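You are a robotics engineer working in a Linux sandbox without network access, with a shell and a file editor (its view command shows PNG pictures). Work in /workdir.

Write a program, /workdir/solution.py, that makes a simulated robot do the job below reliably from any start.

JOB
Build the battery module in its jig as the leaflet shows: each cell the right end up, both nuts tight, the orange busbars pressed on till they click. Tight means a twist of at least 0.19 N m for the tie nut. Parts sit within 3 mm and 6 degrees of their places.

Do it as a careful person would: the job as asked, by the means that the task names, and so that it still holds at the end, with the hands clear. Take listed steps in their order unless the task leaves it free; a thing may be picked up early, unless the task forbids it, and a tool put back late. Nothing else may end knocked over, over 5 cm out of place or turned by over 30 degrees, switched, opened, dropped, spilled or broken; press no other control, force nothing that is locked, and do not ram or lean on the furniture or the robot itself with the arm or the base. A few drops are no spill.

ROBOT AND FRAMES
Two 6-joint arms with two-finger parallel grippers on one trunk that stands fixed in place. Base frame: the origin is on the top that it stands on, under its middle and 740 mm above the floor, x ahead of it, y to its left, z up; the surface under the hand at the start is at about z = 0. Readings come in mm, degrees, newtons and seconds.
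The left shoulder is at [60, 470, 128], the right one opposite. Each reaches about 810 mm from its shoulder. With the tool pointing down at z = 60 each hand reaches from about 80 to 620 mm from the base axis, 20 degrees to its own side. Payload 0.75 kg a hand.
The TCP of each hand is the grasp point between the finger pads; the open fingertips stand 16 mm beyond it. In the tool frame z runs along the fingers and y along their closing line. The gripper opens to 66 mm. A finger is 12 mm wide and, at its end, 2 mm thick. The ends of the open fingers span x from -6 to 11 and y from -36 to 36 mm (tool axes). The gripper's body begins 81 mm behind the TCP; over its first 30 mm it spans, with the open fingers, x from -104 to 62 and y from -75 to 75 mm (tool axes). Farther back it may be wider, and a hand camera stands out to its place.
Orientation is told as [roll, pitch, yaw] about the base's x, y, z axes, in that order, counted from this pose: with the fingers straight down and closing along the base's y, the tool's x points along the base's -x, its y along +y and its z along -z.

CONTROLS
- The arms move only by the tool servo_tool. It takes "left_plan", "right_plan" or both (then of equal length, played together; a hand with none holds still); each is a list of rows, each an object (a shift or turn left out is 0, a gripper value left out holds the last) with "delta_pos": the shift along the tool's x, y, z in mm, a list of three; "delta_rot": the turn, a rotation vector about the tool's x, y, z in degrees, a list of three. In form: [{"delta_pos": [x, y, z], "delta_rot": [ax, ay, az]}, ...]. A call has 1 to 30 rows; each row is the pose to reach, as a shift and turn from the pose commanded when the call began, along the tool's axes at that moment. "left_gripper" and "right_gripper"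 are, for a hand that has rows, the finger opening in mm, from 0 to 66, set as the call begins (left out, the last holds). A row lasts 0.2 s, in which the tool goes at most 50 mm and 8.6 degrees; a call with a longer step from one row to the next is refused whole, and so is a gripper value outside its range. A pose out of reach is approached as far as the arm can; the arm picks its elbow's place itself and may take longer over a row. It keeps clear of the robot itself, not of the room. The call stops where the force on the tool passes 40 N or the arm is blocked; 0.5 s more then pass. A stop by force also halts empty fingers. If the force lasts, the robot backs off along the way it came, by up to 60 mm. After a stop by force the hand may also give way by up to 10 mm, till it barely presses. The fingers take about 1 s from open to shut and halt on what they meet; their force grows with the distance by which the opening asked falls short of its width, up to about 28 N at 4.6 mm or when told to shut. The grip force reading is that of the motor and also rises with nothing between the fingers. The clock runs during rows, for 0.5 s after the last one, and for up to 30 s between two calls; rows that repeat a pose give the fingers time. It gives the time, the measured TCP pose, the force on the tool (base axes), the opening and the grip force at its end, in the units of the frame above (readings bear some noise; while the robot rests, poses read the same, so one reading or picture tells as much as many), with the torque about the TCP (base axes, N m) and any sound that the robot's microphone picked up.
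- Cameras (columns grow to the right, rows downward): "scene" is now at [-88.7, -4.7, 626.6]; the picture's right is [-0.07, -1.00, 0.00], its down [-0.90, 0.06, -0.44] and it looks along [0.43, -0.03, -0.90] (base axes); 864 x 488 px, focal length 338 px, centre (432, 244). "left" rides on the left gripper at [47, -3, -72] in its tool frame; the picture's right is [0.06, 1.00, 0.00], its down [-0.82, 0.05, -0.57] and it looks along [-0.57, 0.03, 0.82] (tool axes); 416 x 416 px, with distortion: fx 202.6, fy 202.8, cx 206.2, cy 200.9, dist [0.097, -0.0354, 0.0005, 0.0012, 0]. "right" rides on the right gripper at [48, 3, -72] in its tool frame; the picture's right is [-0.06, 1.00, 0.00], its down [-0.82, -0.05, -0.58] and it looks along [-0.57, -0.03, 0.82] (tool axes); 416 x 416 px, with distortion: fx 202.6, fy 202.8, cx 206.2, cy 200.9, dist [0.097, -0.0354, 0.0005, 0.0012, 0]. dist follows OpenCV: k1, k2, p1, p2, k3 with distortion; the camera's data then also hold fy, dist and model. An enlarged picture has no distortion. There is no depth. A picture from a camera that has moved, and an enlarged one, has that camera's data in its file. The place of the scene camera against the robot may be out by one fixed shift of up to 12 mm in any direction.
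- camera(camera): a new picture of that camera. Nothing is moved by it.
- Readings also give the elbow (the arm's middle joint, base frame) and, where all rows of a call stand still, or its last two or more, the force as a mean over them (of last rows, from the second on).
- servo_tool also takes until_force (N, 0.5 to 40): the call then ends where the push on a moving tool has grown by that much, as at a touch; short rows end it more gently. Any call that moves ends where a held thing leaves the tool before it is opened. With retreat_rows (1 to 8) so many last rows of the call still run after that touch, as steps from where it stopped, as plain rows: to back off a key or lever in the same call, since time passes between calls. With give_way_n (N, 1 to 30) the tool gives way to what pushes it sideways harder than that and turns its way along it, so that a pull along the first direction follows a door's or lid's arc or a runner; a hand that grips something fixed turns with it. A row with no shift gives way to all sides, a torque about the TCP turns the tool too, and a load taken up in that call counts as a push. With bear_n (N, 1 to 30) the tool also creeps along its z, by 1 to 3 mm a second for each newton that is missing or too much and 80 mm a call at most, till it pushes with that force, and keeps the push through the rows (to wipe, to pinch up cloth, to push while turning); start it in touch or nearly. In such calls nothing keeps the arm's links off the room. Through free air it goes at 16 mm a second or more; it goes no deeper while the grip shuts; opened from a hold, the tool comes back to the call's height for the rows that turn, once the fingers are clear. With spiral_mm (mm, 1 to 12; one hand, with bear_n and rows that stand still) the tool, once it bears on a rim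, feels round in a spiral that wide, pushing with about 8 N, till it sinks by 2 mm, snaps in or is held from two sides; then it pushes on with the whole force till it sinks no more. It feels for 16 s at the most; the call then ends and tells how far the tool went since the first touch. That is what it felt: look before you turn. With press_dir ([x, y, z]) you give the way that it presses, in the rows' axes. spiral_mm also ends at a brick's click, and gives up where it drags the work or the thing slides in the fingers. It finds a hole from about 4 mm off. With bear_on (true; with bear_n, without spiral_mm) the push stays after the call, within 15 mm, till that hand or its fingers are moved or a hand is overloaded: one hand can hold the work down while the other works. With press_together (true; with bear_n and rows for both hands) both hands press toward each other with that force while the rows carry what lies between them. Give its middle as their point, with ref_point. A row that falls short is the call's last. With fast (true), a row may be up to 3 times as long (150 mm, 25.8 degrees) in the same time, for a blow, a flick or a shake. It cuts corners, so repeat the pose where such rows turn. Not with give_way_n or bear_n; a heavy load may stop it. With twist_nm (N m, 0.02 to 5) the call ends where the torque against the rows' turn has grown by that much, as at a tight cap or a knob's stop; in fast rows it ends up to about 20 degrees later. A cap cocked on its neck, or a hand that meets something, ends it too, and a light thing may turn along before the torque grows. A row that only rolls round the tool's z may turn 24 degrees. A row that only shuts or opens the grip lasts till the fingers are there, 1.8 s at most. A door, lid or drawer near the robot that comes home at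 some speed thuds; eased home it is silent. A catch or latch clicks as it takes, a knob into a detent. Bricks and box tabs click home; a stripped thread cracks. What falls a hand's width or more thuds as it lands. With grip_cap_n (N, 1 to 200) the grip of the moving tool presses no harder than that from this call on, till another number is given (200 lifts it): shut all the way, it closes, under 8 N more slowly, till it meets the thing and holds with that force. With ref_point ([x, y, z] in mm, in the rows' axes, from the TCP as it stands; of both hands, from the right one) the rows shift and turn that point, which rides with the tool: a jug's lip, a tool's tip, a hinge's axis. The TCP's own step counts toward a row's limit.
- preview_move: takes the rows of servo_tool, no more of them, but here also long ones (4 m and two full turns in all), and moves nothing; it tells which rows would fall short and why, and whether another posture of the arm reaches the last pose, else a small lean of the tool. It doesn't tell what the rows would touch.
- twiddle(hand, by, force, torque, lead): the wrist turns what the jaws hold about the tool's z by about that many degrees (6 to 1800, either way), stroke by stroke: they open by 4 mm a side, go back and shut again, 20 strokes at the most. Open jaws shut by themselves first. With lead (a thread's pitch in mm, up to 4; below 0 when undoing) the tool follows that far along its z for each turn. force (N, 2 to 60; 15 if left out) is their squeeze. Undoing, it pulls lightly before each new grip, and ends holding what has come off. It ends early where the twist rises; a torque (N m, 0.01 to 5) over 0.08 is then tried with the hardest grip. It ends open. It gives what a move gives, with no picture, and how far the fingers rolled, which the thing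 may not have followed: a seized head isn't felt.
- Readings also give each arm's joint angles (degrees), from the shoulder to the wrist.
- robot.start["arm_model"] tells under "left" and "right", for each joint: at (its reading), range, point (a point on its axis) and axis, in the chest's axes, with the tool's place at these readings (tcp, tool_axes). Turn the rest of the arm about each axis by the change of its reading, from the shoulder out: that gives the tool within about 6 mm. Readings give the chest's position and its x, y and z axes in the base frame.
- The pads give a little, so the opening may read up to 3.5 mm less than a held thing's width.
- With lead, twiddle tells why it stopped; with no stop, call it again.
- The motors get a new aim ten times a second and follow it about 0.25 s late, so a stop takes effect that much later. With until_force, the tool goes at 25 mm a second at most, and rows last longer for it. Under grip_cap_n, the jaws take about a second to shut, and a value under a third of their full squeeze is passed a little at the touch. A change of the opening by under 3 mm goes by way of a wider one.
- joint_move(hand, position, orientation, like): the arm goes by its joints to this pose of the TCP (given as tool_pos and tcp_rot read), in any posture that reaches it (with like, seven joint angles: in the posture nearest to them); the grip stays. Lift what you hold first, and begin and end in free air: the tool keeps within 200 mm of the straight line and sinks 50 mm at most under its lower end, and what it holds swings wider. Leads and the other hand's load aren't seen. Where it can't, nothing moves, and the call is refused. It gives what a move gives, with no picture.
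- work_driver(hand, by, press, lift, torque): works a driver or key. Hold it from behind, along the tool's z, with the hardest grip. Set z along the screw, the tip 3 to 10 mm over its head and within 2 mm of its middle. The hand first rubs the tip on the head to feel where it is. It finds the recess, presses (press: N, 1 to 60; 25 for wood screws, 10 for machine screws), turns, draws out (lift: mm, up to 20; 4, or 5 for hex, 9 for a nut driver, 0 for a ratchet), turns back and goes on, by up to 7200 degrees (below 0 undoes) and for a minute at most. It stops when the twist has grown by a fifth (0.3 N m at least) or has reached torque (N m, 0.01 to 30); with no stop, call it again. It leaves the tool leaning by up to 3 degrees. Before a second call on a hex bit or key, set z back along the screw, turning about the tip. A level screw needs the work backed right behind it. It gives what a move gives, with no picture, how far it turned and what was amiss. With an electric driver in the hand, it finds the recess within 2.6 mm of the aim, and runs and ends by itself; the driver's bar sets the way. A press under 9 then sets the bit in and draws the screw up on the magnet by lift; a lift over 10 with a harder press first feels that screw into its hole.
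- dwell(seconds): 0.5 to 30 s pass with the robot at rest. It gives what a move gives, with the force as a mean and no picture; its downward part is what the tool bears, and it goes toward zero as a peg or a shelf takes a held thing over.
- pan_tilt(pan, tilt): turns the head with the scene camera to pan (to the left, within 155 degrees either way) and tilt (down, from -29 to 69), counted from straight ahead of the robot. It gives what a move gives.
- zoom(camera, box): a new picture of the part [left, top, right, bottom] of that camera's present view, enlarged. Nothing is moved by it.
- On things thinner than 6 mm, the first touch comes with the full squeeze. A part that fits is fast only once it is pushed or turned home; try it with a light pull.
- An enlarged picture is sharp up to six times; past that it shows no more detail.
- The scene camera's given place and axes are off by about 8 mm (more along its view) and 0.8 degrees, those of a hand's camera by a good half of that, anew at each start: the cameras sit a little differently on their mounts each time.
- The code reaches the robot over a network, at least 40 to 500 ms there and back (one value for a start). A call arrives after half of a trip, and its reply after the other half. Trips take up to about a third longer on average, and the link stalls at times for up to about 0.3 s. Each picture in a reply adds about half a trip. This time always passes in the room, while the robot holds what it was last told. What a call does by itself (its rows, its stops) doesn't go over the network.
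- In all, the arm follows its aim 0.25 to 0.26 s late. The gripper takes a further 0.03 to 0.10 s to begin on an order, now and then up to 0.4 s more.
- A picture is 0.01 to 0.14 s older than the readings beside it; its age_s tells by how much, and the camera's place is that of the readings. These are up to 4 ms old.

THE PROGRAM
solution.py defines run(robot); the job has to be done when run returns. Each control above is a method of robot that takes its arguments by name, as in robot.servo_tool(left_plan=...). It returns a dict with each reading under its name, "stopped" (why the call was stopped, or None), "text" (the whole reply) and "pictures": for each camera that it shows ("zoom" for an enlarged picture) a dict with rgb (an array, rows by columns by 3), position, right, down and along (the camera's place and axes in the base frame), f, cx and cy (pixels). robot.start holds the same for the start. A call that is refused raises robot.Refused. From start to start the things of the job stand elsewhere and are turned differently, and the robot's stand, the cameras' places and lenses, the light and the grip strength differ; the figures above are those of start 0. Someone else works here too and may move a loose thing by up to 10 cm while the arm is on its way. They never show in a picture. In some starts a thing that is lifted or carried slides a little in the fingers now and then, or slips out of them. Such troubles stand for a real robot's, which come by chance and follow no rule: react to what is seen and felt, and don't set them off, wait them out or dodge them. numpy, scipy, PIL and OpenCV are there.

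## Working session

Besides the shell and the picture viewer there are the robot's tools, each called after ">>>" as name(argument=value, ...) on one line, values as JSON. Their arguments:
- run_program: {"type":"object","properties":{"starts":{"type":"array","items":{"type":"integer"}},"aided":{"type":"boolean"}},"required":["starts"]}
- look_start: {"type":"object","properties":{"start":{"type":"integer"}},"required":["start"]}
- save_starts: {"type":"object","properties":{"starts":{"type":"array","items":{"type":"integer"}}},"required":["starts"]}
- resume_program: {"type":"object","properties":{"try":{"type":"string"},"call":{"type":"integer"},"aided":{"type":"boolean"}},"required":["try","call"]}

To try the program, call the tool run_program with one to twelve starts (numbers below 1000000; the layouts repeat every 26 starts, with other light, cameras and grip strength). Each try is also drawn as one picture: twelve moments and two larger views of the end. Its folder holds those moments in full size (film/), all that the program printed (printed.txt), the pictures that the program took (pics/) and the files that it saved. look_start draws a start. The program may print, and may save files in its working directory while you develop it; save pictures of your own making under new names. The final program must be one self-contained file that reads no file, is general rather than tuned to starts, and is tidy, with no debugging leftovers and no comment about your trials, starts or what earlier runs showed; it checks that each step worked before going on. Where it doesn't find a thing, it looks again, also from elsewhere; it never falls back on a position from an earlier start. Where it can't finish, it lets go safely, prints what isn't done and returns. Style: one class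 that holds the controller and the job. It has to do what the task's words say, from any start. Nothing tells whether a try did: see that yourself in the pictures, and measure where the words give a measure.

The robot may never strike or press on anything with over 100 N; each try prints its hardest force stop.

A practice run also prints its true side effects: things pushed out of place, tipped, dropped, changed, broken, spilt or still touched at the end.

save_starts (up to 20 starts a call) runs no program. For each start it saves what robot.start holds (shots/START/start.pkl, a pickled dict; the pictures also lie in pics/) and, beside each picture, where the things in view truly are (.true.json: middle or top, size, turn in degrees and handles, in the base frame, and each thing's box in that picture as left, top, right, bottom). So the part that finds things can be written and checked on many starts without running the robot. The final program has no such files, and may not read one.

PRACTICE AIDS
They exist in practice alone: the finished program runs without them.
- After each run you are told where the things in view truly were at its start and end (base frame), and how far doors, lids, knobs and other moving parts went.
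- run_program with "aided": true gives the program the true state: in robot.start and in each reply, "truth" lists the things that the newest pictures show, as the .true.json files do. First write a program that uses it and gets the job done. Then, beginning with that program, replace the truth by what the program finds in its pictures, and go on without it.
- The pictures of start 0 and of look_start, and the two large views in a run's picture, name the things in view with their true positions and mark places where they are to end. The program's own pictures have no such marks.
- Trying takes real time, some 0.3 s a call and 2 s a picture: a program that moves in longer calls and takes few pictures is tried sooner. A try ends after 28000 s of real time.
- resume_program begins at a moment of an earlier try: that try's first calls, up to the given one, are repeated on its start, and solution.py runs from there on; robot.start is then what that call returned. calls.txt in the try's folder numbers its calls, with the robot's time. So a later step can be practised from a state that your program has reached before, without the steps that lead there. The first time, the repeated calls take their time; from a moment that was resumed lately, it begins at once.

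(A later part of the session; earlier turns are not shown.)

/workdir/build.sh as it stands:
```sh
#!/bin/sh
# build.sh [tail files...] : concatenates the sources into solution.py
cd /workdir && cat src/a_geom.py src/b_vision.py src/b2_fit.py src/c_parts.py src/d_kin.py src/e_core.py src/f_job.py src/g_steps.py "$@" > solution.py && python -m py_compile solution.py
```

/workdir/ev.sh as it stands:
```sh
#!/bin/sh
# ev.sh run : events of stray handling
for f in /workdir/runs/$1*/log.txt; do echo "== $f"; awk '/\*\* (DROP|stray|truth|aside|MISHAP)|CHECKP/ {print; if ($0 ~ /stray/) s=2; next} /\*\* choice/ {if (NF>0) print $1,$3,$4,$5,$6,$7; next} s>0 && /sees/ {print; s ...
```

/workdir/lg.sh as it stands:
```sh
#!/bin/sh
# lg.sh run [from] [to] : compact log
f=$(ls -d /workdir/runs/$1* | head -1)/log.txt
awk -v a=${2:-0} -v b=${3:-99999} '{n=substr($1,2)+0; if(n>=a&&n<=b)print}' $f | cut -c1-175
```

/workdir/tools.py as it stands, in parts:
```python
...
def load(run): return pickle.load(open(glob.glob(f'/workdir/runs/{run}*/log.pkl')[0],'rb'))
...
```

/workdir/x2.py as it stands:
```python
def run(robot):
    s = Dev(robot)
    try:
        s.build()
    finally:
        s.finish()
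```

```bash
cd /workdir; cat src/c_parts.py; ./build.sh devtail.py x2.py
```

```text
# ---------------------------------------------------------------- the parts
# A part's origin is under its middle; x runs from the jig's red end to its black end.

JIG_TOP, HOLDER_TOP, SOCKET_FLOOR, SHOULDER, STUD_TOP = 10.0, 22.0, 4.0, 65.0, 93.0
COLUMNS, ROWS, STUDS = (np.arange(6) - 2.5) * 26.0, (-18.0, 18.0), (-106.0, 106.0)
FOOT = 120.0  # the radius of an arm's foot
CELL_LENGTH, PLATE_HEIGHT, UPPER_HEIGHT, NUT_HEIGHT, BUSBAR_HEIGHT = 70.0, 42.0, 14.0, 17.0, 24.0
SOCKETS = [(x, y) for x in COLUMNS for y in ROWS]


def jig_model():
    red, black = ((-129.7, -122), (-14, 14), (10, 20.5)), ((122, 129.7), (-14, 14), (10, 20.5))
    edges = [top((-135.2, 135.2), (-51.2, 51.2), JIG_TOP, LIGHT, step=4),
             outline(*red, RED, 'X', 2), outline(*black, DARK, 'x', 2)]
    edges += [ring((x, y, 13.2), 2.1, DARK, 8, least=0.49) for x in (-126, 126) for y in (-42, 42)]
    guides = [box((x - 9, x + 9), y, (10, 20)) for x in (-66, 66) for y in ((-40, -31), (31, 40))]
    return model(edges, [box((-136, 136), (-52, 52), (0, JIG_TOP)), box(*red), box(*black)] + guides)


def lower_model():
    body = (-80, 80), (-30.5, 30.5), (0, HOLDER_TOP)
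    red, black = ((-120, -80), (-15, 15), (0, 21)), ((80, 120), (-15, 15), (0, 21))
    edges = [outline(*body, DARK), outline(*red, RED, 'X', 2), outline(*black, DARK, 'x')]
    for x, y in SOCKETS:
        edges += [ring((x, y, HOLDER_TOP), 12.3, DARK, 14), ring((x, y, 4.1), 4.9, WARM, 8, least=0.88)]
    posts = [cylinder(x, r, z) for x in STUDS for r, z in ((6, (21, SHOULDER)), (3, (SHOULDER, STUD_TOP)))]
    tab = box((84, 90, 96, 116), (-11, -5, 5, 11), (21,))
    marks = [(tab * (-1, 1, 1), True), (tab, False)]
    return model(edges, [box(*body), box(*red), box(*black)] + posts, marks=marks)


def upper_model():
    body, tabs = ((-80, 80), (-30.5, 30.5)), ((-120, 120), (-15, 15))
    edges = [top(*body, UPPER_HEIGHT, LIGHT, 'yY'), top((-120, -82), tabs[1], UPPER_HEIGHT, LIGHT, 'xyY'),
             top((82, 120), tabs[1], UPPER_HEIGHT, LIGHT, 'XyY')]
    edges += [top(body[0], y, UPPER_HEIGHT, LIGHT, 'xX') for y in ((-30, -16), (16, 30))]
    edges += [ring((x, y, UPPER_HEIGHT), 5.4, DARK, 12) for x, y in SOCKETS]
    edges += [ring((x, 0, UPPER_HEIGHT), 3.4, DARK, 10) for x in STUDS]
    return model(edges, [box(*body, (0, UPPER_HEIGHT)), box(*tabs, (0, UPPER_HEIGHT))])


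def cell_model(plus_up):
    """A cell as it stands; its plus end has a red cap."""
    flank = np.arange(1.5, 69, 2.5)
    cap = flank > 60 if plus_up else flank < 10
    if plus_up:
        edges = [ring((0, 0, 69.3), 10.45, RED, 28, rim=True), ring((0, 0, 69.8), 4.4, LIGHT, 16),
                 faint(ring((0, 0, 0.5), 10.4, GREEN, 28, -Z, True))]
    else:
        edges = [ring((0, 0, 69.7), 10.45, GREEN, 28, rim=True), ring((0, 0, 70), 8.6, GREEN, 24, own=1),
                 faint(ring((0, 0, 1.3), 10.4, RED, 28, -Z, True))]
    flanks = [(0, 10.5, flank[cap], RED), (0, 10.5, flank[~cap], GREEN)]
    return model(edges, [cylinder(0, 10.5, (0.5, 69.5))], flanks, [(cylinder(0, 7.5, (69.5,)), plus_up)])


def plate_model():
    """The plate has a pink pad on each side."""
    face = (-98.4, 98.4), (-5.5, 5.5), PLATE_HEIGHT - 0.2, LIGHT
    edges = [top(*face, 'yY'), top(*face, 'xX', 1.5)]
    for side in (-1, 1):
        edges += [line((-75, 6 * side, 1.8), (75, 6 * side, 1.8), Z, side * Y, RED)]
        edges += [line((x, 6 * side, 4), (x, 6 * side, 38), -np.sign(x) * X, side * Y, RED, step=2) for x in (-78.3, 78.3)]
    return model(edges, [box((-98.5, 98.5), (-5.6, 5.6), (0, PLATE_HEIGHT))], bevel=1.0)


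def nut_model():
    """The nut's knurled body stands on a narrow collar."""
    edges = [ring((0, 0, 16.7), 12.7, WARM, 36, rim=True), ring((0, 0, 5.7), 12.7, WARM, 36, -Z, True),
             ring((0, 0, 16.15), 3.3, DARK, 12), faint(ring((0, 0, 16.3), 12.7, LIGHT, 36, None, least=0.2))]
    solids = [cylinder(0, 12.7, (6, NUT_HEIGHT)), cylinder(0, 7, (0, 6))]
    return model(edges, solids, [(0, 12.7, np.arange(7.5, 16, 1.5), WARM)])


def busbar_model():
    """The busbar's sheet stands on four pegs and has a handle."""
    sheet, handle = ((-23.9, 23.9), (-26.9, 26.9), (5, 9.7)), ((-6.8, 6.8), (-17.8, 17.8), (9.7, BUSBAR_HEIGHT))
    pegs = box((-17, 17), (-22, 22), (0, 5))
    return model([outline(*sheet, RED, step=2), faint(outline(*handle, RED, 'z'))], [box(*sheet), box(*handle), pegs])


def finger_model(opening):
    """The two wedge-shaped fingers and the hand behind them, in the tool's frame."""
    edges = []
    solids = [box((-30, 33), (-75, 75), (-111, -81)), box((-35, 35), (-40, 40), (-230, -111)),
              box((-104, -35), (-28, 28), (-165, -85))]
    for side in (-1, 1):
        def at(x, y, back):
            return x, side * (opening / 2 + y), 16.0 - back
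        edges += [line(at(7.9, 1.8, 0), at(14.9, 16.1, 34), -Z - X, -Z, DARK, step=1.5),
                  line(at(-2.0, 0, 0), at(-14.3, 3.4, 34), side * Y, -Z, DARK, step=1.5),
                  line(at(-1.0, 0, 0), at(6.9, 0, 0), side * Y, -Z, DARK, step=1.0)]
        wedge = [at(x, y, 0) for x in (-2, 7.9) for y in (0, 1.8)]
        wedge += [at(x, y, 52) for x in (-20.8, 18.7) for y in (5.2, 23.6)]
        solids += [np.array(wedge), np.array([at(x, y, b) for x in (-27, 33) for y in (6, 27) for b in (54, 97)])]
    return model(edges, solids)


def leaflet_model():
    """The leaflet's stand, with its origin in the middle of its foot; it leans back along x."""
    edges = [line((0, -210, 0), (0, 210, 0), X, Z, LIGHT, step=8)]
    edges += [line((3, y, 4), (40, y, 61), -np.sign(y) * Y, Z, LIGHT) for y in (-214, 214)]
    return model(edges, [np.array([(x, y, z) for x, z in ((0, 0), (165, 253), (330, 0)) for y in (-214, 214)])])


def stand_model():
    """The robot's pole and the feet of its arms."""
    feet = [cylinder(60, r, (0, z)) + y * Y for y in (-470, 470) for r, z in ((FOOT, 20), (108, 70), (70, 190))]
    return model([ring((0, 0, 0), 45, DARK)], [cylinder(0, 50, (0, 20)), cylinder(0, 35, (0, 600))] + feet)


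MODELS = dict(leaflet=leaflet_model(), stand=stand_model(), jig=jig_model(), lower=lower_model(), upper=upper_model(),
              plus=cell_model(True), minus=cell_model(False), plate=plate_model(), nut=nut_model(),
              busbar=busbar_model())


def sought(level, yaws, grid, slack, rock, floor=-99.0):
    """A kind of part rests at a level, give or take `slack` mm and `rock` degrees; below `floor` it is hidden."""
    spin = 20.0 if len(yaws) > 1 else 0.0
    return dict(level=level, yaws=yaws, grid=grid, floor=floor, resting=[30.0, 30.0, slack, rock, rock, spin])


def held(width, opening, pad, top, mass, grips, spins):
    """The fingers close along the part's y at the height `pad`.

    A grip is a tilt of the hand and a shift from the part's middle, both toward the camera; the first is the best.
    """
    return dict(width=width, opening=opening, pad=pad, top=top, mass=mass, grips=grips, spins=spins)


def fitted(approach, mouth, stages, play, ends=(0,), rest=0.0, give=5.0, proud=4.0):
    """Heights over the seat: where the part arrives, where it may catch, where it is lowered to, where it rests.

    At its mouth, the points `ends` along its underside have to be right within `play` mm.
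    A part has caught on something if it seems `give` mm too high on its way down, or `proud` mm in the end.
    """
    return dict(approach=approach, mouth=mouth, stages=stages, play=play, keys=box(ends, (0,), (0,)), rest=rest,
                give=give, proud=proud)


ANY_SPIN = range(0, 360, 20)
CENTRED = [(tilt, 0) for tilt in (8, 0, 14, 20, 26, 32)]
ANYWHERE = [(tilt, shift) for shift in (0, -25, 25) for tilt, _ in CENTRED]
BETWEEN_POSTS = [(12, 0), (6, 0), (17, 0), (12, -20), (12, -35), (22, -35), (6, 18), (0, 30), (-8, 38)]
CELL = Record(**sought(4, [0], 1.0, 0.4, 1.0, 28.0), **held(21, 33, 59, CELL_LENGTH, 0.05, CENTRED, ANY_SPIN),
              **fitted(82, 18, (10, -3), 0.7, proud=8.0))
KINDS = dict(  # in the order in which they are sought
    jig=Record(**sought(0, range(-130, -49, 2), 2.0, 0.2, 0.05)),
    leaflet=Record(**sought(0, range(-30, 31, 2), 4.0, 6.0, 1.0)),
    lower=Record(**sought(0, range(0, 360, 3), 2.0, 0.2, 0.1), **held(61, 66, 11, HOLDER_TOP, 0.1, BETWEEN_POSTS, (0,)),
                 **fitted(45, 10, (3, 0, -3), 1.0, (-100, 100), give=8.0)),
    upper=Record(**sought(0, range(0, 180, 3), 2.0, 0.2, 0.1), **held(61, 66, 9, UPPER_HEIGHT, 0.05, ANYWHERE, (0, 180)),
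                 **fitted(50, 28, (22, 10, -3), 0.8, STUDS, proud=5.0)),
    plus=CELL,
    minus=CELL,
    plate=Record(**sought(0, range(0, 180, 3), 2.0, 0.2, 0.2), **held(12, 30, 37, PLATE_HEIGHT, 0.1, ANYWHERE, (0, 180)),
                 **fitted(82, 52, (37, 21), 0.8, (-85, 85))),
    busbar=Record(**sought(5, range(0, 180, 6), 2.0, 1.5, 3.0), **held(36, 47, 18, BUSBAR_HEIGHT, 0, CENTRED, (0, 180)),
                  **fitted(30, 5, (-3, -8, -14, -20), 0.8, (-13, 13))),
    nut=Record(**sought(0, [0], 1.0, 0.2, 0.2), **held(26, 38, 11, NUT_HEIGHT, 0, [(0, 0)], ANY_SPIN),
               **fitted(40, 14, (12, 10, 8, 3), 0.5, rest=6.0)))


def places(name, kind, on, spots):
    return [Record(name=name, kind=kind, on=on, seat=pose(spot)) for spot in spots]


LEAFLET = (places('the lower holder', 'lower', 'jig', [JIG_TOP * Z])
           + places('a minus-up cell', 'minus', 'lower', box(COLUMNS[4::-2], ROWS, [SOCKET_FLOOR]))
           + places('a plus-up cell', 'plus', 'lower', box(COLUMNS[5::-2], ROWS, [SOCKET_FLOOR]))
           + places('the cooling plate', 'plate', 'lower', [HOLDER_TOP * Z])
           + places('the upper holder', 'upper', 'lower', [SHOULDER * Z])
           + places('a tie nut', 'nut', 'upper', box(STUDS[::-1], [0], [UPPER_HEIGHT]))
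           + places('a busbar', 'busbar', 'upper', box((-52, 0, 52), [0], [UPPER_HEIGHT - 4.5])))
PITCH, STROKE = 1.0, 170.0  # of the nuts' thread, and of the wrist that turns them
TIGHT = 0.4  # N m as read, which includes the wrist's friction
```

```bash
cd /workdir; ./ev.sh 046_start116 130 | head -60; ./ev.sh 046_start109 130 | head -60
```

```text
== /workdir/runs/046_start116/log.txt
[38] choice lower right 2.8 0.5
[74] choice minus left 4.9 0.6
[102] choice minus left 7.9 0.7
[114] DROP 2 24
[114] MISHAP dropped on purpose
[134] stray minus 0.69 [321.64 143.49  15.33] [ 0.91  0.39 -0.15]
[134] truth [320.0, 142.0, 11.0] 115.0 90
[134]    l sees minus25 ok n=72 share=0.96 surp=0.8 step=[-0.98  1.98 -3.99  0.77 -2.42 -1.02]
[135] choice minus left 23.4 0
[135] choice minus left 8.7 0.7
[158] choice minus left 23.6 0
[158] choice minus left 6.6 0.5
[190] choice minus left 22.8 0
[190] choice minus left 3.6 0.6
[213] choice minus left 22.5 0
[213] choice minus left 15.8 0.5
[213] choice minus left 9.4 0.0
[227] aside [ 136. -138.    0.] 0.018128057759788235 113 False
[233] choice minus right 1.8 0.5
[261] choice minus left 23.0 0
[275] aside [136. -42.   0.] 0.05122403687030348 124 False
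[277] MISHAP the left arm did not get where it was sent
[281] aside [88. 54.  0.] 0.03328962061050245 124 False
[283] MISHAP row 1 steps farther than a row can; nothing moved
[285] MISHAP the left arm did not get where it was sent
[289] aside [88. 54.  0.] 0.033290362438090644 124 False
[291] MISHAP row 1 steps farther than a row can; nothing moved
[293] MISHAP the left arm did not get where it was sent
[297] aside [88. 54.  0.] 0.03329036272242021 125 False
[299] MISHAP row 1 steps farther than a row can; nothing moved
[301] MISHAP clearing the hands the left arm did not get where it was sent
[304] MISHAP clearing the hands the left arm did not get where it was sent
[308] aside [88. 54.  0.] 0.03329036272213407 125 False
[310] MISHAP clearing the hands row 1 steps farther than a row can; nothing moved
[312] MISHAP clearing the hands the left arm did not get where it was sent
[315] MISHAP clearing the hands the left arm did not get where it was sent
[319] aside [88. 54.  0.] 0.0332903627240053 124 False
[321] MISHAP clearing the hands row 1 steps farther than a row can; nothing moved
== /workdir/runs/046_start109/log.txt
[39] choice lower right 4.8 0.5
[76] choice minus left 6.7 0.5
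[108] choice minus left 1.6 0.6
[133] choice minus left 5.8 0.6
[155] choice minus left 3.6 0.7
[168] DROP 4 26
[168] MISHAP dropped on purpose
[189] stray plus 0.69 [322.2  388.33  31.24] [-0.1   0.19  0.98]
[189] truth [317.0, 391.0, 40.0] 51.0 8
[189]    l sees plus20 ok n=59 share=1.00 surp=2.7 step=[-6.94  3.74  9.89  3.77  7.56 -6.51]
[198] stray minus 0.68 [298.14 298.59  26.05] [ 0.01 -0.84 -0.54]
[198] truth [292.0, 295.0, 34.0] 170.0 90
[198]    l sees minus24 NO n=76 share=0.45 surp=4.5 step=[  4.67  -2.93 -10.27 -16.98   3.77  -3.83]
[198] stray minus 0.68 [298.14 298.59  26.05] [-0.01  0.84  0.54]
[198] truth [292.0, 295.0, 34.0] 170.0 90
[198]    l sees minus24 NO n=97 share=0.49 surp=2.8 step=[-1.3  -9.07  9.3  -9.38  0.09 -2.5 ]
[220] choice minus left 9.8 0.7
[245] choice minus left 18.6 0.7
[245] choice minus left 218.4 0.0
[258] aside [112. 126.   0.] 0.03831567747548302 144 False
[264] choice minus left 2.0 0.7
[287] MISHAP none was found standing
[307] stray plus 0.69 [321.77 386.1   31.06] [-0.14 -0.02  0.99]
[307] truth [317.0, 387.0, 39.0] 52.0 0
[307]    l sees plus20 ok n=60 share=1.00 surp=2.3 step=[-5.87  0.02  9.77 -0.43  8.17  2.23]
[316] stray minus 0.68 [297.46 298.38  27.44] [-0.   -0.84 -0.55]
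[316] truth [292.0, 295.0, 34.0] 170.0 90
[316]    l sees minus24 NO n=82 share=0.90 surp=6.9 step=[  3.86   0.78  -8.73 -29.48   4.35  -7.99]
[316] stray minus 0.68 [297.46 298.38  27.44] [0.   0.84 0.55]
[316] truth [292.0, 295.0, 34.0] 170.0 90
[316]    l sees minus24 NO n=106 share=0.45 surp=2.6 step=[-1.84 -7.9  11.46 -9.55  0.25 -1.54]
[338] MISHAP none was found standing
[355] stray minus 0.68 [296.87 298.69  25.6 ] [-0.02 -0.83 -0.56]
[355] truth [292.0, 295.0, 34.0] 170.0 90
[355]    l sees minus24 NO n=82 share=0.87 surp=7.0 step=[  3.58   0.84  -6.94 -30.23   2.99  -7.11]
[355] stray minus 0.68 [296.87 298.69  25.6 ] [0.02 0.83 0.56]
[355] truth [292.0, 295.0, 34.0] 170.0 90
[355]    l sees minus24 NO n=106 share=0.41 surp=3.0 step=[ -0.85  -8.55  14.37 -10.88  -0.81  -0.9 ]
[364] stray minus 0.68 [297.16 298.59  27.1 ] [-0.02 -0.85 -0.53]
[364] truth [292.0, 295.0, 34.0] 170.0 90
[364]    l sees minus24 NO n=82 share=0.93 surp=7.0 step=[  4.17   0.4   -9.07 -30.22   4.08  -7.87]
[364] stray minus 0.68 [297.16 298.59  27.1 ] [0.02 0.85 0.53]
[364] truth [292.0, 295.0, 34.0] 170.0 90
[364]    l sees minus24 NO n=106 share=0.45 surp=2.5 step=[-0.75 -7.63 10.71 -8.23 -0.2  -0.78]
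[386] MISHAP none was found standing
[403] stray minus 0.68 [297.2  299.4   26.08] [-0.01 -0.81 -0.59]
[403] truth [292.0, 295.0, 34.0] 170.0 90
[403]    l sees minus24 NO n=82 share=0.90 surp=7.6 step=[  3.09   1.14  -7.42 -32.52  -0.81  -8.03]
[403] stray minus 0.68 [297.2  299.4   26.08] [0.01 0.81 0.59]
[403] truth [292.0, 295.0, 34.0] 170.0 90
[403]    l sees minus24 NO n=106 share=0.41 surp=3.3 step=[ -1.24  -9.66  15.02 -12.57  -1.87  -1.41]
[412] stray minus 0.68 [296.63 298.74  26.81] [-0.01 -0.83 -0.55]
[412] truth [292.0, 295.0, 34.0] 170.0 90
[412]    l sees minus24 NO n=82 share=0.90 surp=6.9 step=[  4.2    0.53  -8.58 -29.63   3.67  -7.49]
[412] stray minus 0.68 [296.63 298.74  26.81] [0.01 0.83 0.55]
[412] truth [292.0, 295.0, 34.0] 170.0 90
[412]    l sees minus24 NO n=106 share=0.38 surp=3.5 step=[ -3.43  -8.81  18.98 -12.54  -0.36  -2.09]
[434] MISHAP none was found standing
[451] stray minus 0.68 [296.75 298.16  26.56] [-0.01 -0.84 -0.54]
```

```bash
cd /workdir; cat src/b_vision.py src/b2_fit.py
```

```text
# ---------------------------------------------------------------- edge models
# A row of a model: point, direction, own side, the face's normal, the other face's normal (only for
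# an edge that counts as an outline), tint, the least cosine at which the face can be seen, and whether
# the edge is sure to show.

LIGHT, DARK, RED, WARM, GREEN = range(5)  # what an edge's own side has more of


def edge_rows(points, along, inward, face, other, tint, least=0.12):
    n = len(points)
    vectors = [np.broadcast_to(v, (n, 3)) for v in (points, along, inward, face, other)]
    return np.hstack(vectors + [np.tile([tint, least, 1.0], (n, 1))])


def faint(rows):
    return np.c_[rows[:, :17], np.zeros(len(rows))]


def line(a, b, inward, face, tint, other=(0, 0, 0), step=3.0):
    a, b = np.array(a, float), np.array(b, float)
    n = max(2, round(norm(b - a) / step))
    return edge_rows(a + np.outer((np.arange(n) + 0.5) / n, b - a), (b - a) / norm(b - a), inward, face, other, tint)


def ring(centre, r, tint, n=20, face=Z, rim=False, least=0.12, own=-1):
    """The edge of a disc, or with no face that of a flank; as a rim, it counts only where it is an outline."""
    a = np.arange(n) * 2 * np.pi / n
    out = np.c_[np.cos(a), np.sin(a), 0 * a]
    face = out if face is None else face
    return edge_rows(np.array(centre) + r * out, np.cross(Z, out), own * out, face, out * rim, tint, least)


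def top(x, y, z, tint, sides='xXyY', step=3.0):
    """The edges of a rectangle that faces up; x and X name its low and high side in x."""
    ends = {'x': ((x[0], y[0]), (x[0], y[1]), X), 'X': ((x[1], y[0]), (x[1], y[1]), -X),
            'y': ((x[0], y[0]), (x[1], y[0]), Y), 'Y': ((x[0], y[1]), (x[1], y[1]), -Y)}
    return np.vstack([line((*a, z), (*b, z), inward, Z, tint, step=step) for a, b, inward in map(ends.get, sides)])


def outline(x, y, z, tint, skip='', step=3.0):
    """The outline of a box, without the edges of the faces named in skip."""
    span, axes, names, rows = (x, y, z), np.eye(3), ('xX', 'yY', 'zZ'), []
    for k, i, j in ((0, 1, 2), (1, 2, 0), (2, 0, 1)):
        for a, b in ((0, 0), (0, 1), (1, 0), (1, 1)):
            if names[i][a] not in skip and names[j][b] not in skip:
                ends = [axes[i] * span[i][a] + axes[j] * span[j][b] + axes[k] * end for end in span[k]]
                one, two = axes[i] * (2 * a - 1), axes[j] * (2 * b - 1)
                rows.append(line(*ends, -(one + two), one, tint, two, step))
    return np.vstack(rows)


def box(x, y, z):
    return np.array([(a, b, c) for a in x for b in y for c in z], float)


def cylinder(x, r, z):
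    return np.array([(x + r * np.cos(a), r * np.sin(a), c) for a in np.arange(12) * np.pi / 6 for c in z])


def model(edges, solids, flanks=(), marks=(), bevel=0.15):
    """Edges, convex solids (as corners), flanks of upright cylinders as (x, radius, heights, tint),
    and marks that tell its ends apart, as (points, whether they are red)."""
    return Record(rows=np.vstack(edges), flanks=flanks, marks=marks, bevel=bevel, corners=np.vstack(solids),
                  planes=[np.unique(ConvexHull(s).equations.round(5), axis=0) for s in solids])


def hidden(shape, eye, points, grow):
    """Which points lie behind the shape's solids (grown by so many mm), seen from the eye."""
    result = np.zeros(len(points), bool)
    for planes in shape.planes:
        rate = (points - eye) @ planes[:, :3].T
        t = (grow - planes[:, :3] @ eye - planes[:, 3]) / np.where(abs(rate) < 1e-9, 1e-9, rate)
        result |= np.where(rate < 0, t, 0.0).max(1) < np.where(rate >= 0, t, 1.0).min(1)
    return result


def depth_in(shape, points):
    """How deep each point lies in the shape's solids; below zero outside them."""
    return np.max([-(points @ planes[:, :3].T + planes[:, 3]).max(1) for planes in shape.planes], axis=0)


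def facing(shape, eye):
    """Point, direction, own side, tint and sureness of the edge samples that the shape shows to the eye."""
    rows = shape.rows
    sight = eye - rows[:, :3]
    sight /= np.linalg.norm(sight, axis=1, keepdims=True)
    one, two = (sight * rows[:, 9:12]).sum(1), (sight * rows[:, 12:15]).sum(1)
    is_outline = (one * two < 0) & (np.minimum(abs(one), abs(two)) > 0.03)
    found = [rows[np.where(rows[:, 12:15].any(1), is_outline, one > rows[:, 16])]]
    for x, r, heights, tint in shape.flanks:
        away = eye[:2] - (x, 0)
        for side in (-1, 1) if norm(away) > 1.8 * r else ():
            out = rot((heading(away) + side * np.arccos(r / norm(away)) / RAD) * Z)[:, 0]
            found.append(faint(edge_rows(x * X + r * out + np.outer(heights, Z), Z, -out, out, 0.0, tint)))
    rows = np.vstack(found)
    rows = rows[(rows[:, 16] > 0.5) | ~hidden(shape, eye, rows[:, :3], -0.6)]
    return rows[:, :3], rows[:, 3:6], rows[:, 6:9], rows[:, 15].astype(int), rows[:, 17] > 0


# ---------------------------------------------------------------- pictures

def tints(rgb):
    """How light, dark, red, warm and green the colours are."""
    r, g, b = rgb[..., 0], rgb[..., 1], rgb[..., 2]
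    total = r + g + b + 30.0
    light = np.log(total)
    return np.stack([light, -light, 2.5 * (r - g) / total, 2.5 * (r - b) / total, 2.0 * (2 * g - r - b) / total], -1)


def camera_pose(picture):
    axes = np.array([picture[k] for k in ('right', 'down', 'along')], float).T
    return pose(picture['position'], Rotation.from_matrix(axes).as_matrix())


def make_view(picture):
    """A picture without distortion, made ready for matching."""
    rgb = cv2.GaussianBlur(picture['rgb'].astype(np.float32), (0, 0), 0.6)
    return Record(rgb=rgb, tints=tints(rgb), size=np.array(rgb.shape[1::-1]), f=picture['f'],
                  centre=np.array([picture['cx'], picture['cy']]) - 0.5, told=camera_pose(picture))


def project(view, points):
    """Pixels of points that are given in the camera's axes."""
    return points[..., :2] / np.maximum(points[..., 2:], 1.0) * view.f + view.centre


def in_picture(view, points, margin=3):
    pixels = project(view, points)
    return (points[..., 2] > 10) & (pixels > margin).all(-1) & (pixels < view.size - 1 - margin).all(-1)


def pixels_at(view, layer, points):
    """What a layer of a view holds at some points in the camera's axes."""
    u = np.clip(np.rint(project(view, points)).astype(int), 0, view.size - 1)
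    return layer[u[..., 1], u[..., 0]]


def frame_around(view, points, most):
    """A box of the view's own shape around points in the camera's axes, enlarging by `most` at the most."""
    pixels = np.clip(project(view, points), 0, view.size)
    low, high = pixels.min(0), pixels.max(0)
    size = view.size * np.clip(((high - low) / view.size).max(), 1 / most, 1.0)
    corner = np.clip((low + high - size) / 2, 0, view.size - size)
    return [int(v) for v in np.r_[corner, corner + size]]


def edge_normals(view, points, along, inward):
    """Unit normals of edges in the picture, pointing to their own side."""
    pixels = project(view, points)
    step = project(view, points + 0.1 * along) - pixels
    normals = step[:, ::-1] * (1, -1) / (np.linalg.norm(step, axis=1, keepdims=True) + 1e-12)
    return normals * np.sign(((project(view, points + 0.1 * inward) - pixels) * normals).sum(1))[:, None]


def contrast(view, pixels, normals, tint, width):
    """For each set of pixels, how clearly the picture has the expected edges there."""
    def tint_at(spots):
        u = np.clip(np.rint(spots).astype(int), 0, view.size - 1)
        return view.tints[u[..., 1], u[..., 0], tint]
    return np.clip(tint_at(pixels + width * normals) - tint_at(pixels - width * normals), -0.1, 0.3).mean(-1)


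def find_edges(view, pixels, normals, tint, reach):
    """Offsets of the three clearest fitting edges along each normal (nan where there is none)."""
    def colours(spots):
        u = spots.astype(np.float32)
        return cv2.remap(view.rgb, u[..., 0], u[..., 1], cv2.INTER_LINEAR, borderMode=cv2.BORDER_REPLICATE)
    steps = np.arange(-reach - 3.0, reach + 3.1, 0.5)
    spots = pixels[:, None] + normals[:, None] * steps[None, :, None]
    side = normals[:, None, ::-1] * (0.8, -0.8)
    rgb = (colours(spots) + colours(spots + side) + colours(spots - side)) / 3
    own = np.take_along_axis(tints(rgb), tint[:, None, None], 2)[..., 0]
    rise = own[:, 6:] - own[:, :-6]
    peak = np.zeros_like(rise, bool)
    peak[:, 1:-1] = (rise[:, 1:-1] >= rise[:, :-2]) & (rise[:, 1:-1] > rise[:, 2:])
    score = np.where(peak & (rise > 0.08), rise, 0.0)
    best = np.argsort(-score, axis=1)[:, :3]
    strength = np.take_along_axis(score, best, 1)
    # The exact place is where the colour itself changes fastest.
    rows = np.arange(len(pixels))[:, None]
    swing = rgb[rows, best + 6] - rgb[rows, best]
    near = np.clip(best[..., None] + np.arange(-1, 8), 1, len(steps) - 2)
    slope = ((rgb[rows[..., None], near + 1] - rgb[rows[..., None], near - 1]) * swing[:, :, None]).sum(3)
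    weight = np.maximum(slope - 0.5 * slope.max(2, keepdims=True), 0.0) + 1e-9
    return np.where(strength > 0.3 * strength[:, :1], (weight * steps[near]).sum(2) / weight.sum(2), np.nan)


def search_table(view, camera, shape, level, area, yaws, grid=2.0):
    """Places where a shape may stand at a level within an area, best first, as (score, pose)."""
    rows = shape.rows[(abs(shape.rows[:, 5]) < 0.1) & (shape.rows[:, 11] + shape.rows[:, 14] > 0.5) & (shape.rows[:, 17] > 0)]
    rows = rows[np.linspace(0, len(rows) - 1, min(len(rows), 110)).astype(int)]
    pad = int(np.linalg.norm(rows[:, :2], axis=1).max() / grid) + 2
    xs, ys = (np.arange(low - pad * grid, high + pad * grid, grid) for low, high in area)
    nx, ny = len(xs) - 2 * pad, len(ys) - 2 * pad
    layers, slopes = {}, {}

    def slope(height, tint, sector):
        if (height, tint) not in layers:
            points = apply(inv(camera), np.stack(np.meshgrid(xs, ys, [level + height], indexing='ij'), -1)[:, :, 0])
            u = project(view, points).astype(np.float32)
            smooth = cv2.GaussianBlur(view.tints[..., tint], (0, 0), max(0.3, 0.4 * grid * view.f / camera[2, 3]))
            flat = cv2.remap(smooth, u[..., 0], u[..., 1], cv2.INTER_LINEAR, borderMode=cv2.BORDER_REPLICATE)
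            layers[height, tint] = np.float32(np.gradient(flat)) * 2 * in_picture(view, points)
        if (height, tint, sector) not in slopes:
            gx, gy = layers[height, tint]
            c, s = np.float32(np.cos(sector * np.pi / 8)), np.float32(np.sin(sector * np.pi / 8))
            slopes[height, tint, sector] = np.clip(c * gx + s * gy - 0.5 * abs(s * gx - c * gy), -0.05, 0.25)
        return slopes[height, tint, sector]

    best, best_yaw = np.full((nx, ny), -1.0, np.float32), np.zeros((nx, ny))
    for yaw in yaws:
        R, score = rot(yaw * Z), np.zeros((nx, ny), np.float32)
        for row in rows:
            i, j = np.rint((R @ row[:3])[:2] / grid).astype(int) + pad
            score += slope(round(row[2]), int(row[15]), round(heading(R @ row[6:9]) / 22.5) % 16)[i:i + nx, j:j + ny]
        best_yaw[score > best] = yaw
        best = np.maximum(best, score)
    peaks = np.argwhere(best == cv2.dilate(best, np.ones((9, 9), np.uint8)))
    peaks = peaks[np.argsort(-best[tuple(peaks.T)])[:24]]
    return [(best[i, j] / len(rows) / 0.25, pose((xs[i + pad], ys[j + pad], level), yaw=best_yaw[i, j]))
            for i, j in peaks]


def search_cell(clues, near):
    """The middle and the axis of the cell that best covers the green and red of some views, near a point."""
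    random, stations = np.random.default_rng(0), np.linspace(-31, 31, 8)
    draws = np.c_[near + random.uniform(-50, 50, (100000, 3)), random.normal(size=(100000, 3))]
    for spread in (5.0, 3.0, 2.0, 1.0, 0.5, 0.0):
        draws[:, 3:] /= np.linalg.norm(draws[:, 3:], axis=1, keepdims=True)
        points, score = draws[:, None, :3] + stations[:, None] * draws[:, None, 3:], 0.0
        for clue in clues:
            colours = pixels_at(clue.view, clue.colours, apply(clue.inward, points))
            score += colours[:, :-1, 0].sum(1) + 2 * colours[:, -1, 1]
        best = draws[np.argsort(-score)[:60]]
        draws = np.repeat(best, 150, axis=0) + spread * random.normal(size=(9000, 6)) * np.repeat([1, 0.04], 3)
    return best[0, :3], best[0, 3:]


def pixel_rates(view, points, origin):
    """How the pixels of a body's points move with a step of the body about its origin."""
    x, y, z = points.T
    by_point = view.f / z[:, None, None] * np.stack([np.c_[z / z, 0 * z, -x / z], np.c_[0 * z, z / z, -y / z]], 1)
    return np.concatenate([by_point, np.cross((points - origin)[:, None], by_point) * RAD], 2)


def rough_step(view, samples, start, cov):
    """The likely step from start that lays the edges best onto the picture, by a narrowing random search."""
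    points, along, inward, tint, _ = (part[::len(part) // 120 + 1] for part in samples)
    points, R = apply(start, points), start[:3, :3]
    normals, pixels = edge_normals(view, points, along @ R.T, inward @ R.T), project(view, points)
    root = np.linalg.cholesky(cov)
    rates = pixel_rates(view, points, start[:3, 3]) @ root
    across = np.einsum('ni,nij->nj', normals, rates)
    power, axes = np.linalg.eigh(across.T @ across / len(points))
    spread, rates = np.sqrt(np.maximum(power, 1e-9)), rates @ axes
    if spread.max() < 1.0:
        return np.zeros(6)
    random = np.random.default_rng(0)
    draws = 1.4 * random.normal(size=(4000 if spread.max() > 5 else 800, 6)) * np.minimum(spread / 3, 1)
    draws[0] = 0
    for width in (4.0, 3.0, 2.5, 2.0, 1.5)[0 if spread.max() > 5 else 2:]:
        moved = pixels + (draws @ rates.reshape(-1, 6).T).reshape(len(draws), -1, 2)
        best = draws[np.argsort(0.001 * (draws ** 2).sum(1) - contrast(view, moved, normals, tint, width))[:30]]
        jitter = random.normal(size=(900, 6)) * np.minimum(0.5 * width / spread, 0.5)
        draws = np.vstack([best, np.repeat(best, 30, axis=0) + jitter])
    return root @ axes @ best[0]


def fit_pose(view, samples, start, cov, bevel):
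    """Fits a body's pose in the camera's axes, given its expected pose and that pose's covariance.

    Gives the step from start, what the picture alone says about that step (information and pull), and
    the share of the sure edge samples that found their edge.  As the light on its bevels makes a body look
    a little fatter or thinner, a common offset of its edges is fitted too.
    """
    points, along, inward, tint, sure = samples
    step, stiffness = rough_step(view, samples, start, cov), np.linalg.inv(cov)
    tolerance = max(1.0, 0.35 * view.f / np.median(apply(start, points)[:, 2]))
    swell = 0.0
    for reach in tolerance * np.array([4.0, 3.0, 2.0, 2.0]):
        T = nudge(start, step)
        seen, R = apply(T, points), T[:3, :3]
        normals = edge_normals(view, seen, along @ R.T, inward @ R.T)
        rates = np.einsum('ni,nij->nj', normals, pixel_rates(view, seen, T[:3, 3]))
        by_swell = view.f / seen[:, 2]
        offsets = np.nan_to_num(find_edges(view, project(view, seen), normals, tint, reach), nan=99.0)
        offsets += (rates @ step)[:, None]
        for _ in range(4):
            misses = offsets - (rates @ step + by_swell * swell)[:, None]
            nearest = np.arange(len(misses)), abs(misses).argmin(1)
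            miss, offset = misses[nearest], offsets[nearest]
            weight = np.maximum(1 - (miss / reach) ** 2, 0) ** 2 * min(1.0, 80 / len(miss)) / (0.5 * tolerance) ** 2
            to_swell = weight * by_swell / (weight @ by_swell ** 2 + 1 / bevel ** 2)
            weighted = weight[:, None] * (rates - np.outer(by_swell, to_swell @ rates))
            information, pull = weighted.T @ rates, weighted.T @ offset
            step = np.linalg.solve(information + stiffness, pull)
            swell = to_swell @ (offset - rates @ step)
    hit, lengthwise = abs(miss) < tolerance, abs(along[:, 0]) > 0.7
    shares = [hit[group].mean() + 0.2 for group in (sure & lengthwise, sure & ~lengthwise) if group.sum() > 5]
    return Record(step=step, information=information, pull=pull, share=min([hit[sure].mean()] + shares),
                  surprise=np.sqrt(step @ stiffness @ step))
```

```bash
cd /workdir; ./lg.sh 046_start116 255 300 | grep -v sees; grep -E "^(27[0-9]|28[0-9]) " runs/046_start116/replies.txt | cut -c1-400; python - <<'E'
import pickle,numpy as np
import sys; sys.path.insert(0,'/workdir')
np.set_printoptions(precision=1,suppress=True,linewidth=170)
import solution
d=pickle.load(open('/workdir/runs/046_start116/dev.pkl','rb'))
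for m in d['moves']:
    if 255<=m['n']<=300: print(m['n'],m['arm'],'start',m['start'],'goal',m['goal'],'q',m['q'],'aim',m['aim'])
E
```

```text
[255] r move (contact) to [257.5  25.2  92.2] err=[ 0.01 -0.78 -0.18  0.05  0.09  0.24] F=[0.8, 2.4, 3.8] g=20.1 
[256] ** in hand [  11.54    0.47   67.44  -13.82   -0.72 -179.35] 20.1
[256] ** lowered 10 [ 1.18 -0.17  9.95 -0.11 -0.49  0.17]
[257] r move (contact) to [257.3  26.7  82.9] err=[-0.13  0.77  3.48  0.22  0.12  0.25] F=[1.1, 4.9, 10.6] g=20.1 
[258] ** in hand [  13.07    0.58   66.98  -15.96   -0.85 -179.13] 20.1
[258] ** lowered -3 [ 0.66 -0.19  0.5  -0.2  -1.15  0.22]
[260] r move (contact) to [258.3  27.3 127.4] err=[ 0.79  0.69 -0.37  0.09 -0.12 -0.12] F=[-0.7, -1.6, -5.6] g=26.9 
[261] ** verified True minus [ 0.23 -0.16  0.6  -0.27 -0.79  0.25] 0.3 0.6
[261] CHECKPOINT 6 t=440.8 real=554
[261] ** choice minus left 23.0 0 0 [  9.54  -0.    64.77 103.24  -0.   147.45]
[262] r move to [ 331.7 -439.9  229. ] err=[ 2.44 -0.25 -1.4  -0.07 -0.29  0.27] F=[5.5, 0.7, 3.0] g=26.9 
[263] l move to [350.6 155.4  92.1] err=[ 0.89  1.82  1.2  -0.11 -0.33  0.02] F=[2.2, -0.6, 3.5] g=32.8 
[265] l move to [350.  152.7  49. ] err=[-0.04 -0.97  2.31  0.03  0.16 -0.18] F=[2.3, -0.9, 4.5] g=32.8 
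[267] l move to [349.5 154.5  46.4] err=[-0.42  1.08 -0.06  0.26 -0.02 -0.01] F=[4.7, -3.3, 2.0] g=32.8 
[268] l move to [349.3 153.7  46.4] err=[-0.62  0.28 -0.05  0.08  0.11 -0.08] F=[-8.0, 7.3, 0.1] g=32.8 
[269] l move (contact) to [350.8 153.2  22.5] err=[ 0.86 -0.17  0.97 -0.14 -0.31 -0.04] F=[2.5, -1.5, 4.5] g=32.8 
[270] l move to [350.5 153.3  22.3] err=[ 0.59 -0.04  0.84 -0.1  -0.18 -0.09] F=[-2.8, 3.5, 1.5] g=32.8 
[271] ** gripped 19.7 25.7 [-0.21 -0.24  0.54  0.09  0.03  0.41]
[272] l move (contact) to [349.6 153.5  65.5] err=[-0.19  0.32 -1.63  0.22  0.05  0.23] F=[-0.8, -0.5, -6.4] g=19.7 
[273] ** in hand [  57.43    0.52   31.31 -105.13   -0.54 -145.54] 19.7
[274] l move to [334.  437.9 230.3] err=[ 2.7  -2.1   0.02 -0.03  0.04  0.11] F=[7.3, -2.2, 2.8] g=19.7 
[275] ** aside [136. -42.   0.] 0.05122403687030348 124 False
[277] l move to [177.3  -5.4  98.5] err=[41.31 25.7   8.82  4.92  1.58  6.21] F=[-0.2, -2.4, 3.6] g=19.7 
[277] ** MISHAP a minus-up cell the left arm did not get where it was sent
[280] l move to [332.7 438.6 230.2] err=[ 1.58 -1.23  0.18  0.01 -0.31 -0.12] F=[3.9, -1.3, 1.0] g=19.7 
[281] ** aside [88. 54.  0.] 0.03328962061050245 124 False
[283] ** MISHAP a minus-up cell row 1 steps farther than a row can; nothing moved
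[285] l move to [231.8  43.3 162.2] err=[ -91.61 -389.43  -67.82  -38.78  -55.98  -58.32] F=[0.7, -0.5, -4.5] g=19.7 
[285] ** MISHAP a minus-up cell the left arm did not get where it was sent
[288] l move to [333.2 440.2 230.2] err=[ 2.09  0.37  0.18  0.11 -0.11  0.17] F=[0.0, 0.3, -1.6] g=19.7 
[289] ** aside [88. 54.  0.] 0.033290362438090644 124 False
[291] ** MISHAP a minus-up cell row 1 steps farther than a row can; nothing moved
[293] l move to [231.3  44.5 162.1] err=[ -92.11 -388.23  -67.92  -38.84  -56.05  -58.14] F=[1.4, -1.8, -3.4] g=19.7 
[293] ** MISHAP a minus-up cell the left arm did not get where it was sent
[296] l move to [332.6 438.9 229.3] err=[ 1.49 -0.93 -0.72  0.01 -0.11  0.18] F=[2.2, -0.6, -1.4] g=19.7 
[297] ** aside [88. 54.  0.] 0.03329036272242021 125 False
[299] ** MISHAP a minus-up cell row 1 steps farther than a row can; nothing moved
276 servo_tool None ["left hand out of reach, approached as far as the arm can: row 19 (row 19: the arm can't take that pose from this posture; short by 12.0 mm and 2.0 degrees)"]
282 servo_tool None ["left hand out of reach, approached as far as the arm can: row 20 (row 20: the arm can't take that pose from this posture; short by 4.0 mm and 4.0 degrees)"]
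284 servo_tool None ["left hand out of reach, approached as far as the arm can: row 7 (row 7: the arm would meet the robot's body; short by 17.0 mm and 3.0 degrees)"]
255 right start [ 66.5   32.01  67.41   4.38  74.2  -23.9 ] goal [ 66.48  32.26  69.11   4.53  72.03 -23.99] q [ 66.39  32.12  69.38   4.68  71.91 -24.36] aim [ 66.38  31.77  69.22   4.72  71.77 -24.26]
257 right start [ 66.39  32.12  69.38   4.68  71.91 -24.36] goal [ 66.38  32.49  71.33   4.8   69.09 -24.37] q [ 66.34  32.36  70.89   5.04  69.53 -24.69] aim [ 66.32  32.    71.45   5.    68.83 -24.5 ]
260 right start [ 66.32  32.33  70.96   5.09  69.41 -24.73] goal [ 66.32  30.68  65.05   4.95  76.95 -24.26] q [ 66.31  30.8   64.93   4.86  76.82 -24.15] aim [ 66.28  28.18  64.11   4.8   77.08 -24.2 ]
262 right start [ 66.31  30.8   64.93   4.86  76.82 -24.15] goal [  5.72 -16.98 107.42   1.6   90.63   6.36] q [  5.69 -16.7  107.43   1.49  90.08   6.04] aim [  5.67 -17.66 107.01   1.62  90.6    6.25]
263 left start [  5.62 -14.   104.63   1.92  93.58   5.58] goal [40.75 27.98 78.85 15.47 90.1  65.42] q [40.57 27.58 79.2  15.3  89.87 65.23] aim [40.86 27.55 78.96 15.39 90.   65.33]
265 left start [40.57 27.58 79.2  15.3  89.87 65.23] goal [40.73 31.07 82.28 15.41 83.93 63.55] q [40.81 31.13 81.74 15.44 84.57 63.6 ] aim [41.   30.76 82.28 15.65 83.91 63.52]
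267 left start [40.81 31.13 81.74 15.44 84.57 63.6 ] goal [40.8  31.17 82.26 15.38 83.84 63.5 ] q [40.82 31.07 82.43 15.18 83.89 63.61] aim [40.85 30.2  82.41 15.38 83.64 63.46]
268 left start [40.82 31.07 82.43 15.18 83.89 63.61] goal [40.8  31.17 82.26 15.38 83.84 63.5 ] q [40.83 31.15 82.32 15.37 83.93 63.48] aim [40.83 30.85 81.62 15.65 83.7  63.43]
269 left start [40.83 31.15 82.32 15.37 83.93 63.48] goal [40.81 33.29 83.78 15.51 80.31 62.64] q [40.8  33.12 83.78 15.41 80.15 62.6 ] aim [40.83 32.97 83.88 15.78 80.07 62.58]
270 left start [40.8  33.12 83.78 15.41 80.15 62.6 ] goal [40.81 33.29 83.79 15.53 80.29 62.64] q [40.79 33.18 83.76 15.45 80.25 62.56] aim [40.89 32.97 83.54 15.79 80.49 62.88]
272 left start [40.82 33.24 83.78 15.6  80.34 63.07] goal [40.8  29.63 80.73 15.4  86.82 64.65] q [40.81 29.75 80.87 15.34 86.67 64.89] aim [40.85 27.11 80.03 15.44 87.03 64.98]
274 left start [40.81 29.75 80.87 15.34 86.67 64.89] goal [  5.72 -14.   104.79   1.9   93.55   5.57] q [  6.06 -13.43 104.25   1.97  93.55   6.02] aim [  5.79 -14.78 104.44   1.99  93.48   5.71]
277 left start [  6.06 -13.43 104.25   1.97  93.55   6.02] goal [ 79.88  16.6  128.25  -3.04 -36.23   3.07] q [ 75.02  11.   129.78  -1.56 -27.01   2.93] aim [ 79.96  16.4  128.35  -2.84 -36.85   3.01]
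280 left start [ 75.09  11.   129.8   -1.39 -27.22   2.79] goal [  5.73 -14.   104.86   1.95  93.52   5.61] q [  5.98 -13.88 104.7    1.92  93.26   5.73] aim [  5.8  -14.78 104.51   2.03  93.45   5.75]
285 left start [ 68.04 -14.   131.04  10.96   2.11 -10.35] goal [  5.73 -14.   104.86   1.95  93.52   5.62] q [ 66.09  -4.06 128.67 -31.44  -5.64  32.17] aim [  5.8  -14.78 104.51   2.03  93.45   5.75]
288 left start [ 66.16  -4.05 128.65 -29.78  -5.9   30.72] goal [  5.73 -14.   104.86   1.95  93.52   5.62] q [  5.69 -13.68 104.52   1.84  93.45   5.74] aim [  5.8  -14.78 104.51   2.03  93.45   5.75]
293 left start [ 68.11 -14.   131.44  13.09   1.8  -12.11] goal [  5.73 -14.   104.86   1.95  93.52   5.62] q [ 66.13  -4.27 129.01 -29.39  -5.81  30.28] aim [  5.8  -14.78 104.51   2.03  93.45   5.75]
296 left start [ 66.26  -4.33 128.95 -26.79  -5.79  28.04] goal [  5.73 -14.   104.86   1.95  93.52   5.62] q [  5.89 -13.78 104.78   1.95  93.26   5.94] aim [  5.8  -14.78 104.51   2.03  93.45   5.75]
```

```bash
cd /workdir; grep -l "out of reach" runs/04[1-6]*/replies.txt | while read f; do echo $f $(grep -c "out of reach" $f); done; grep -h "out of reach" runs/04[1-6]*/replies.txt | grep -v 116 | cut -c1-220 | head; python - <<'E'
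import pickle,numpy as np,glob,sys
sys.path.insert(0,'/workdir')
import solution
np.set_printoptions(precision=1,suppress=True,linewidth=170)
for f in sorted(glob.glob('/workdir/runs/046*/dev.pkl')):
    d=pickle.load(open(f,'rb'))
    q=np.array([m['goal'] for m in d['moves']])
    print(f[-20:], q.min(0), q.max(0), np.sort(q[:,4])[:6])
E
grep -h MISHAP runs/046*/log.txt | grep -v purpose | cut -d' ' -f3- | sort | uniq -c; cat ed.py
```

```text
runs/046_start108/replies.txt 1
runs/046_start116/replies.txt 11
311 servo_tool None ["left hand out of reach, approached as far as the arm can: row 2 (row 2: the arm can't take that pose from this posture; short by 34.0 mm and 5.0 degrees)"]
276 servo_tool None ["left hand out of reach, approached as far as the arm can: row 19 (row 19: the arm can't take that pose from this posture; short by 12.0 mm and 2.0 degrees)"]
282 servo_tool None ["left hand out of reach, approached as far as the arm can: row 20 (row 20: the arm can't take that pose from this posture; short by 4.0 mm and 4.0 degrees)"]
284 servo_tool None ["left hand out of reach, approached as far as the arm can: row 7 (row 7: the arm would meet the robot's body; short by 17.0 mm and 3.0 degrees)"]
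290 servo_tool None ["left hand out of reach, approached as far as the arm can: row 20 (row 20: the arm can't take that pose from this posture; short by 4.0 mm and 4.0 degrees)"]
292 servo_tool None ["left hand out of reach, approached as far as the arm can: row 7 (row 7: the arm would meet the robot's body; short by 17.0 mm and 4.0 degrees)"]
300 servo_tool None ["left hand out of reach, approached as far as the arm can: row 7 (row 7: the arm would meet the robot's body; short by 40.0 mm and 9.0 degrees)"]
303 servo_tool None ["left hand out of reach, approached as far as the arm can: row 5 (row 5: the arm can't take that pose from this posture; short by 8.0 mm and 2.0 degrees)"]
304 servo_tool None ["left hand out of reach, approached as far as the arm can: row 1 (row 1: the arm can't take that pose from this posture; short by 15.0 mm and 7.0 degrees)"]
311 servo_tool None ["left hand out of reach, approached as far as the arm can: row 6 (row 6: the arm would meet the robot's body; short by 5.0 mm and 1.0 degrees)"]
046_start105/dev.pkl [  6.  -25.1  46.8 -14.5  13.7 -94.4] [ 85.8  53.6 149.6  19.6  92.9 122.9] [13.7 16.8 17.4 19.9 23.1 29.2]
046_start106/dev.pkl [   5.4  -16.8   22.7 -172.    36.9 -172. ] [ 96.7  50.7 155.8  16.4 107.  172. ] [36.9 39.9 40.8 41.  41.7 44.9]
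046_start108/dev.pkl [   5.2  -28.8   22.   -25.3  -23.2 -172. ] [ 86.5  50.5 160.7 172.   95.2 163. ] [-23.2  25.7  31.   33.9  36.   40.8]
046_start109/dev.pkl [  -0.4  -23.    57.6  -15.7   32.5 -172. ] [ 81.1  42.7 147.5  15.   99.1 172. ] [32.5 38.9 41.7 49.4 50.6 53.3]
046_start110/dev.pkl [   6.3  -28.9   35.6  -28.9   32.  -161.9] [ 91.5  43.7 152.9  31.4  92.8 147.7] [32.  36.4 38.9 39.1 42.1 42.2]
046_start111/dev.pkl [   5.4  -23.4   41.7 -169.5  -25.1 -164.7] [ 94.3  46.1 148.7  13.3 108.2 172. ] [-25.1 -19.  -15.8  18.7  23.2  27.3]
046_start113/dev.pkl [   5.1  -27.7   35.7  -19.9   11.  -172. ] [105.8  50.5 149.8  39.   98.4 172. ] [11.  14.6 15.2 16.8 34.5 36.4]
046_start114/dev.pkl [   2.9  -16.5   45.  -172.    23.9 -155.7] [ 87.   46.8 159.1  33.6  92.8 172. ] [23.9 23.9 23.9 23.9 23.9 23.9]
046_start116/dev.pkl [   5.4  -28.    44.2  -23.   -36.2 -166.7] [ 82.3  42.1 152.3  24.3  93.6 106.5] [-36.2  41.8  42.8  46.5  48.6  48.9]
/046_start78/dev.pkl [   5.7  -24.1   42.2 -172.    34.4 -158.8] [ 86.1  48.  152.2  22.9  93.2 172. ] [34.4 34.4 34.4 34.4 34.4 35.3]
      1 MISHAP a minus-up cell it has turned too far in the hand
      6 MISHAP a minus-up cell none was found standing
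      3 MISHAP a minus-up cell row 1 steps farther than a row can; nothing moved
      4 MISHAP a minus-up cell the left arm did not get where it was sent
      6 MISHAP a plus-up cell none was found standing
      1 MISHAP a plus-up cell the left arm did not get where it was sent
      2 MISHAP clearing the hands row 1 steps farther than a row can; nothing moved
      4 MISHAP clearing the hands the left arm did not get where it was sent
def sub(f,a,b):
    f='/workdir/'+(f if '.' in f else 'src/'+f+'.py'); s=open(f).read(); assert s.count(a)>=1,(f,a); open(f,'w').write(s.replace(a,b))
def between(f,a,b,new):
    f='/workdir/'+(f if '.' in f else 'src/'+f+'.py'); s=open(f).read(); i=s.index(a); j=s.index(b,i) if b else len(s); open(f,'w').write(s[:i]+new+s[j:])
```

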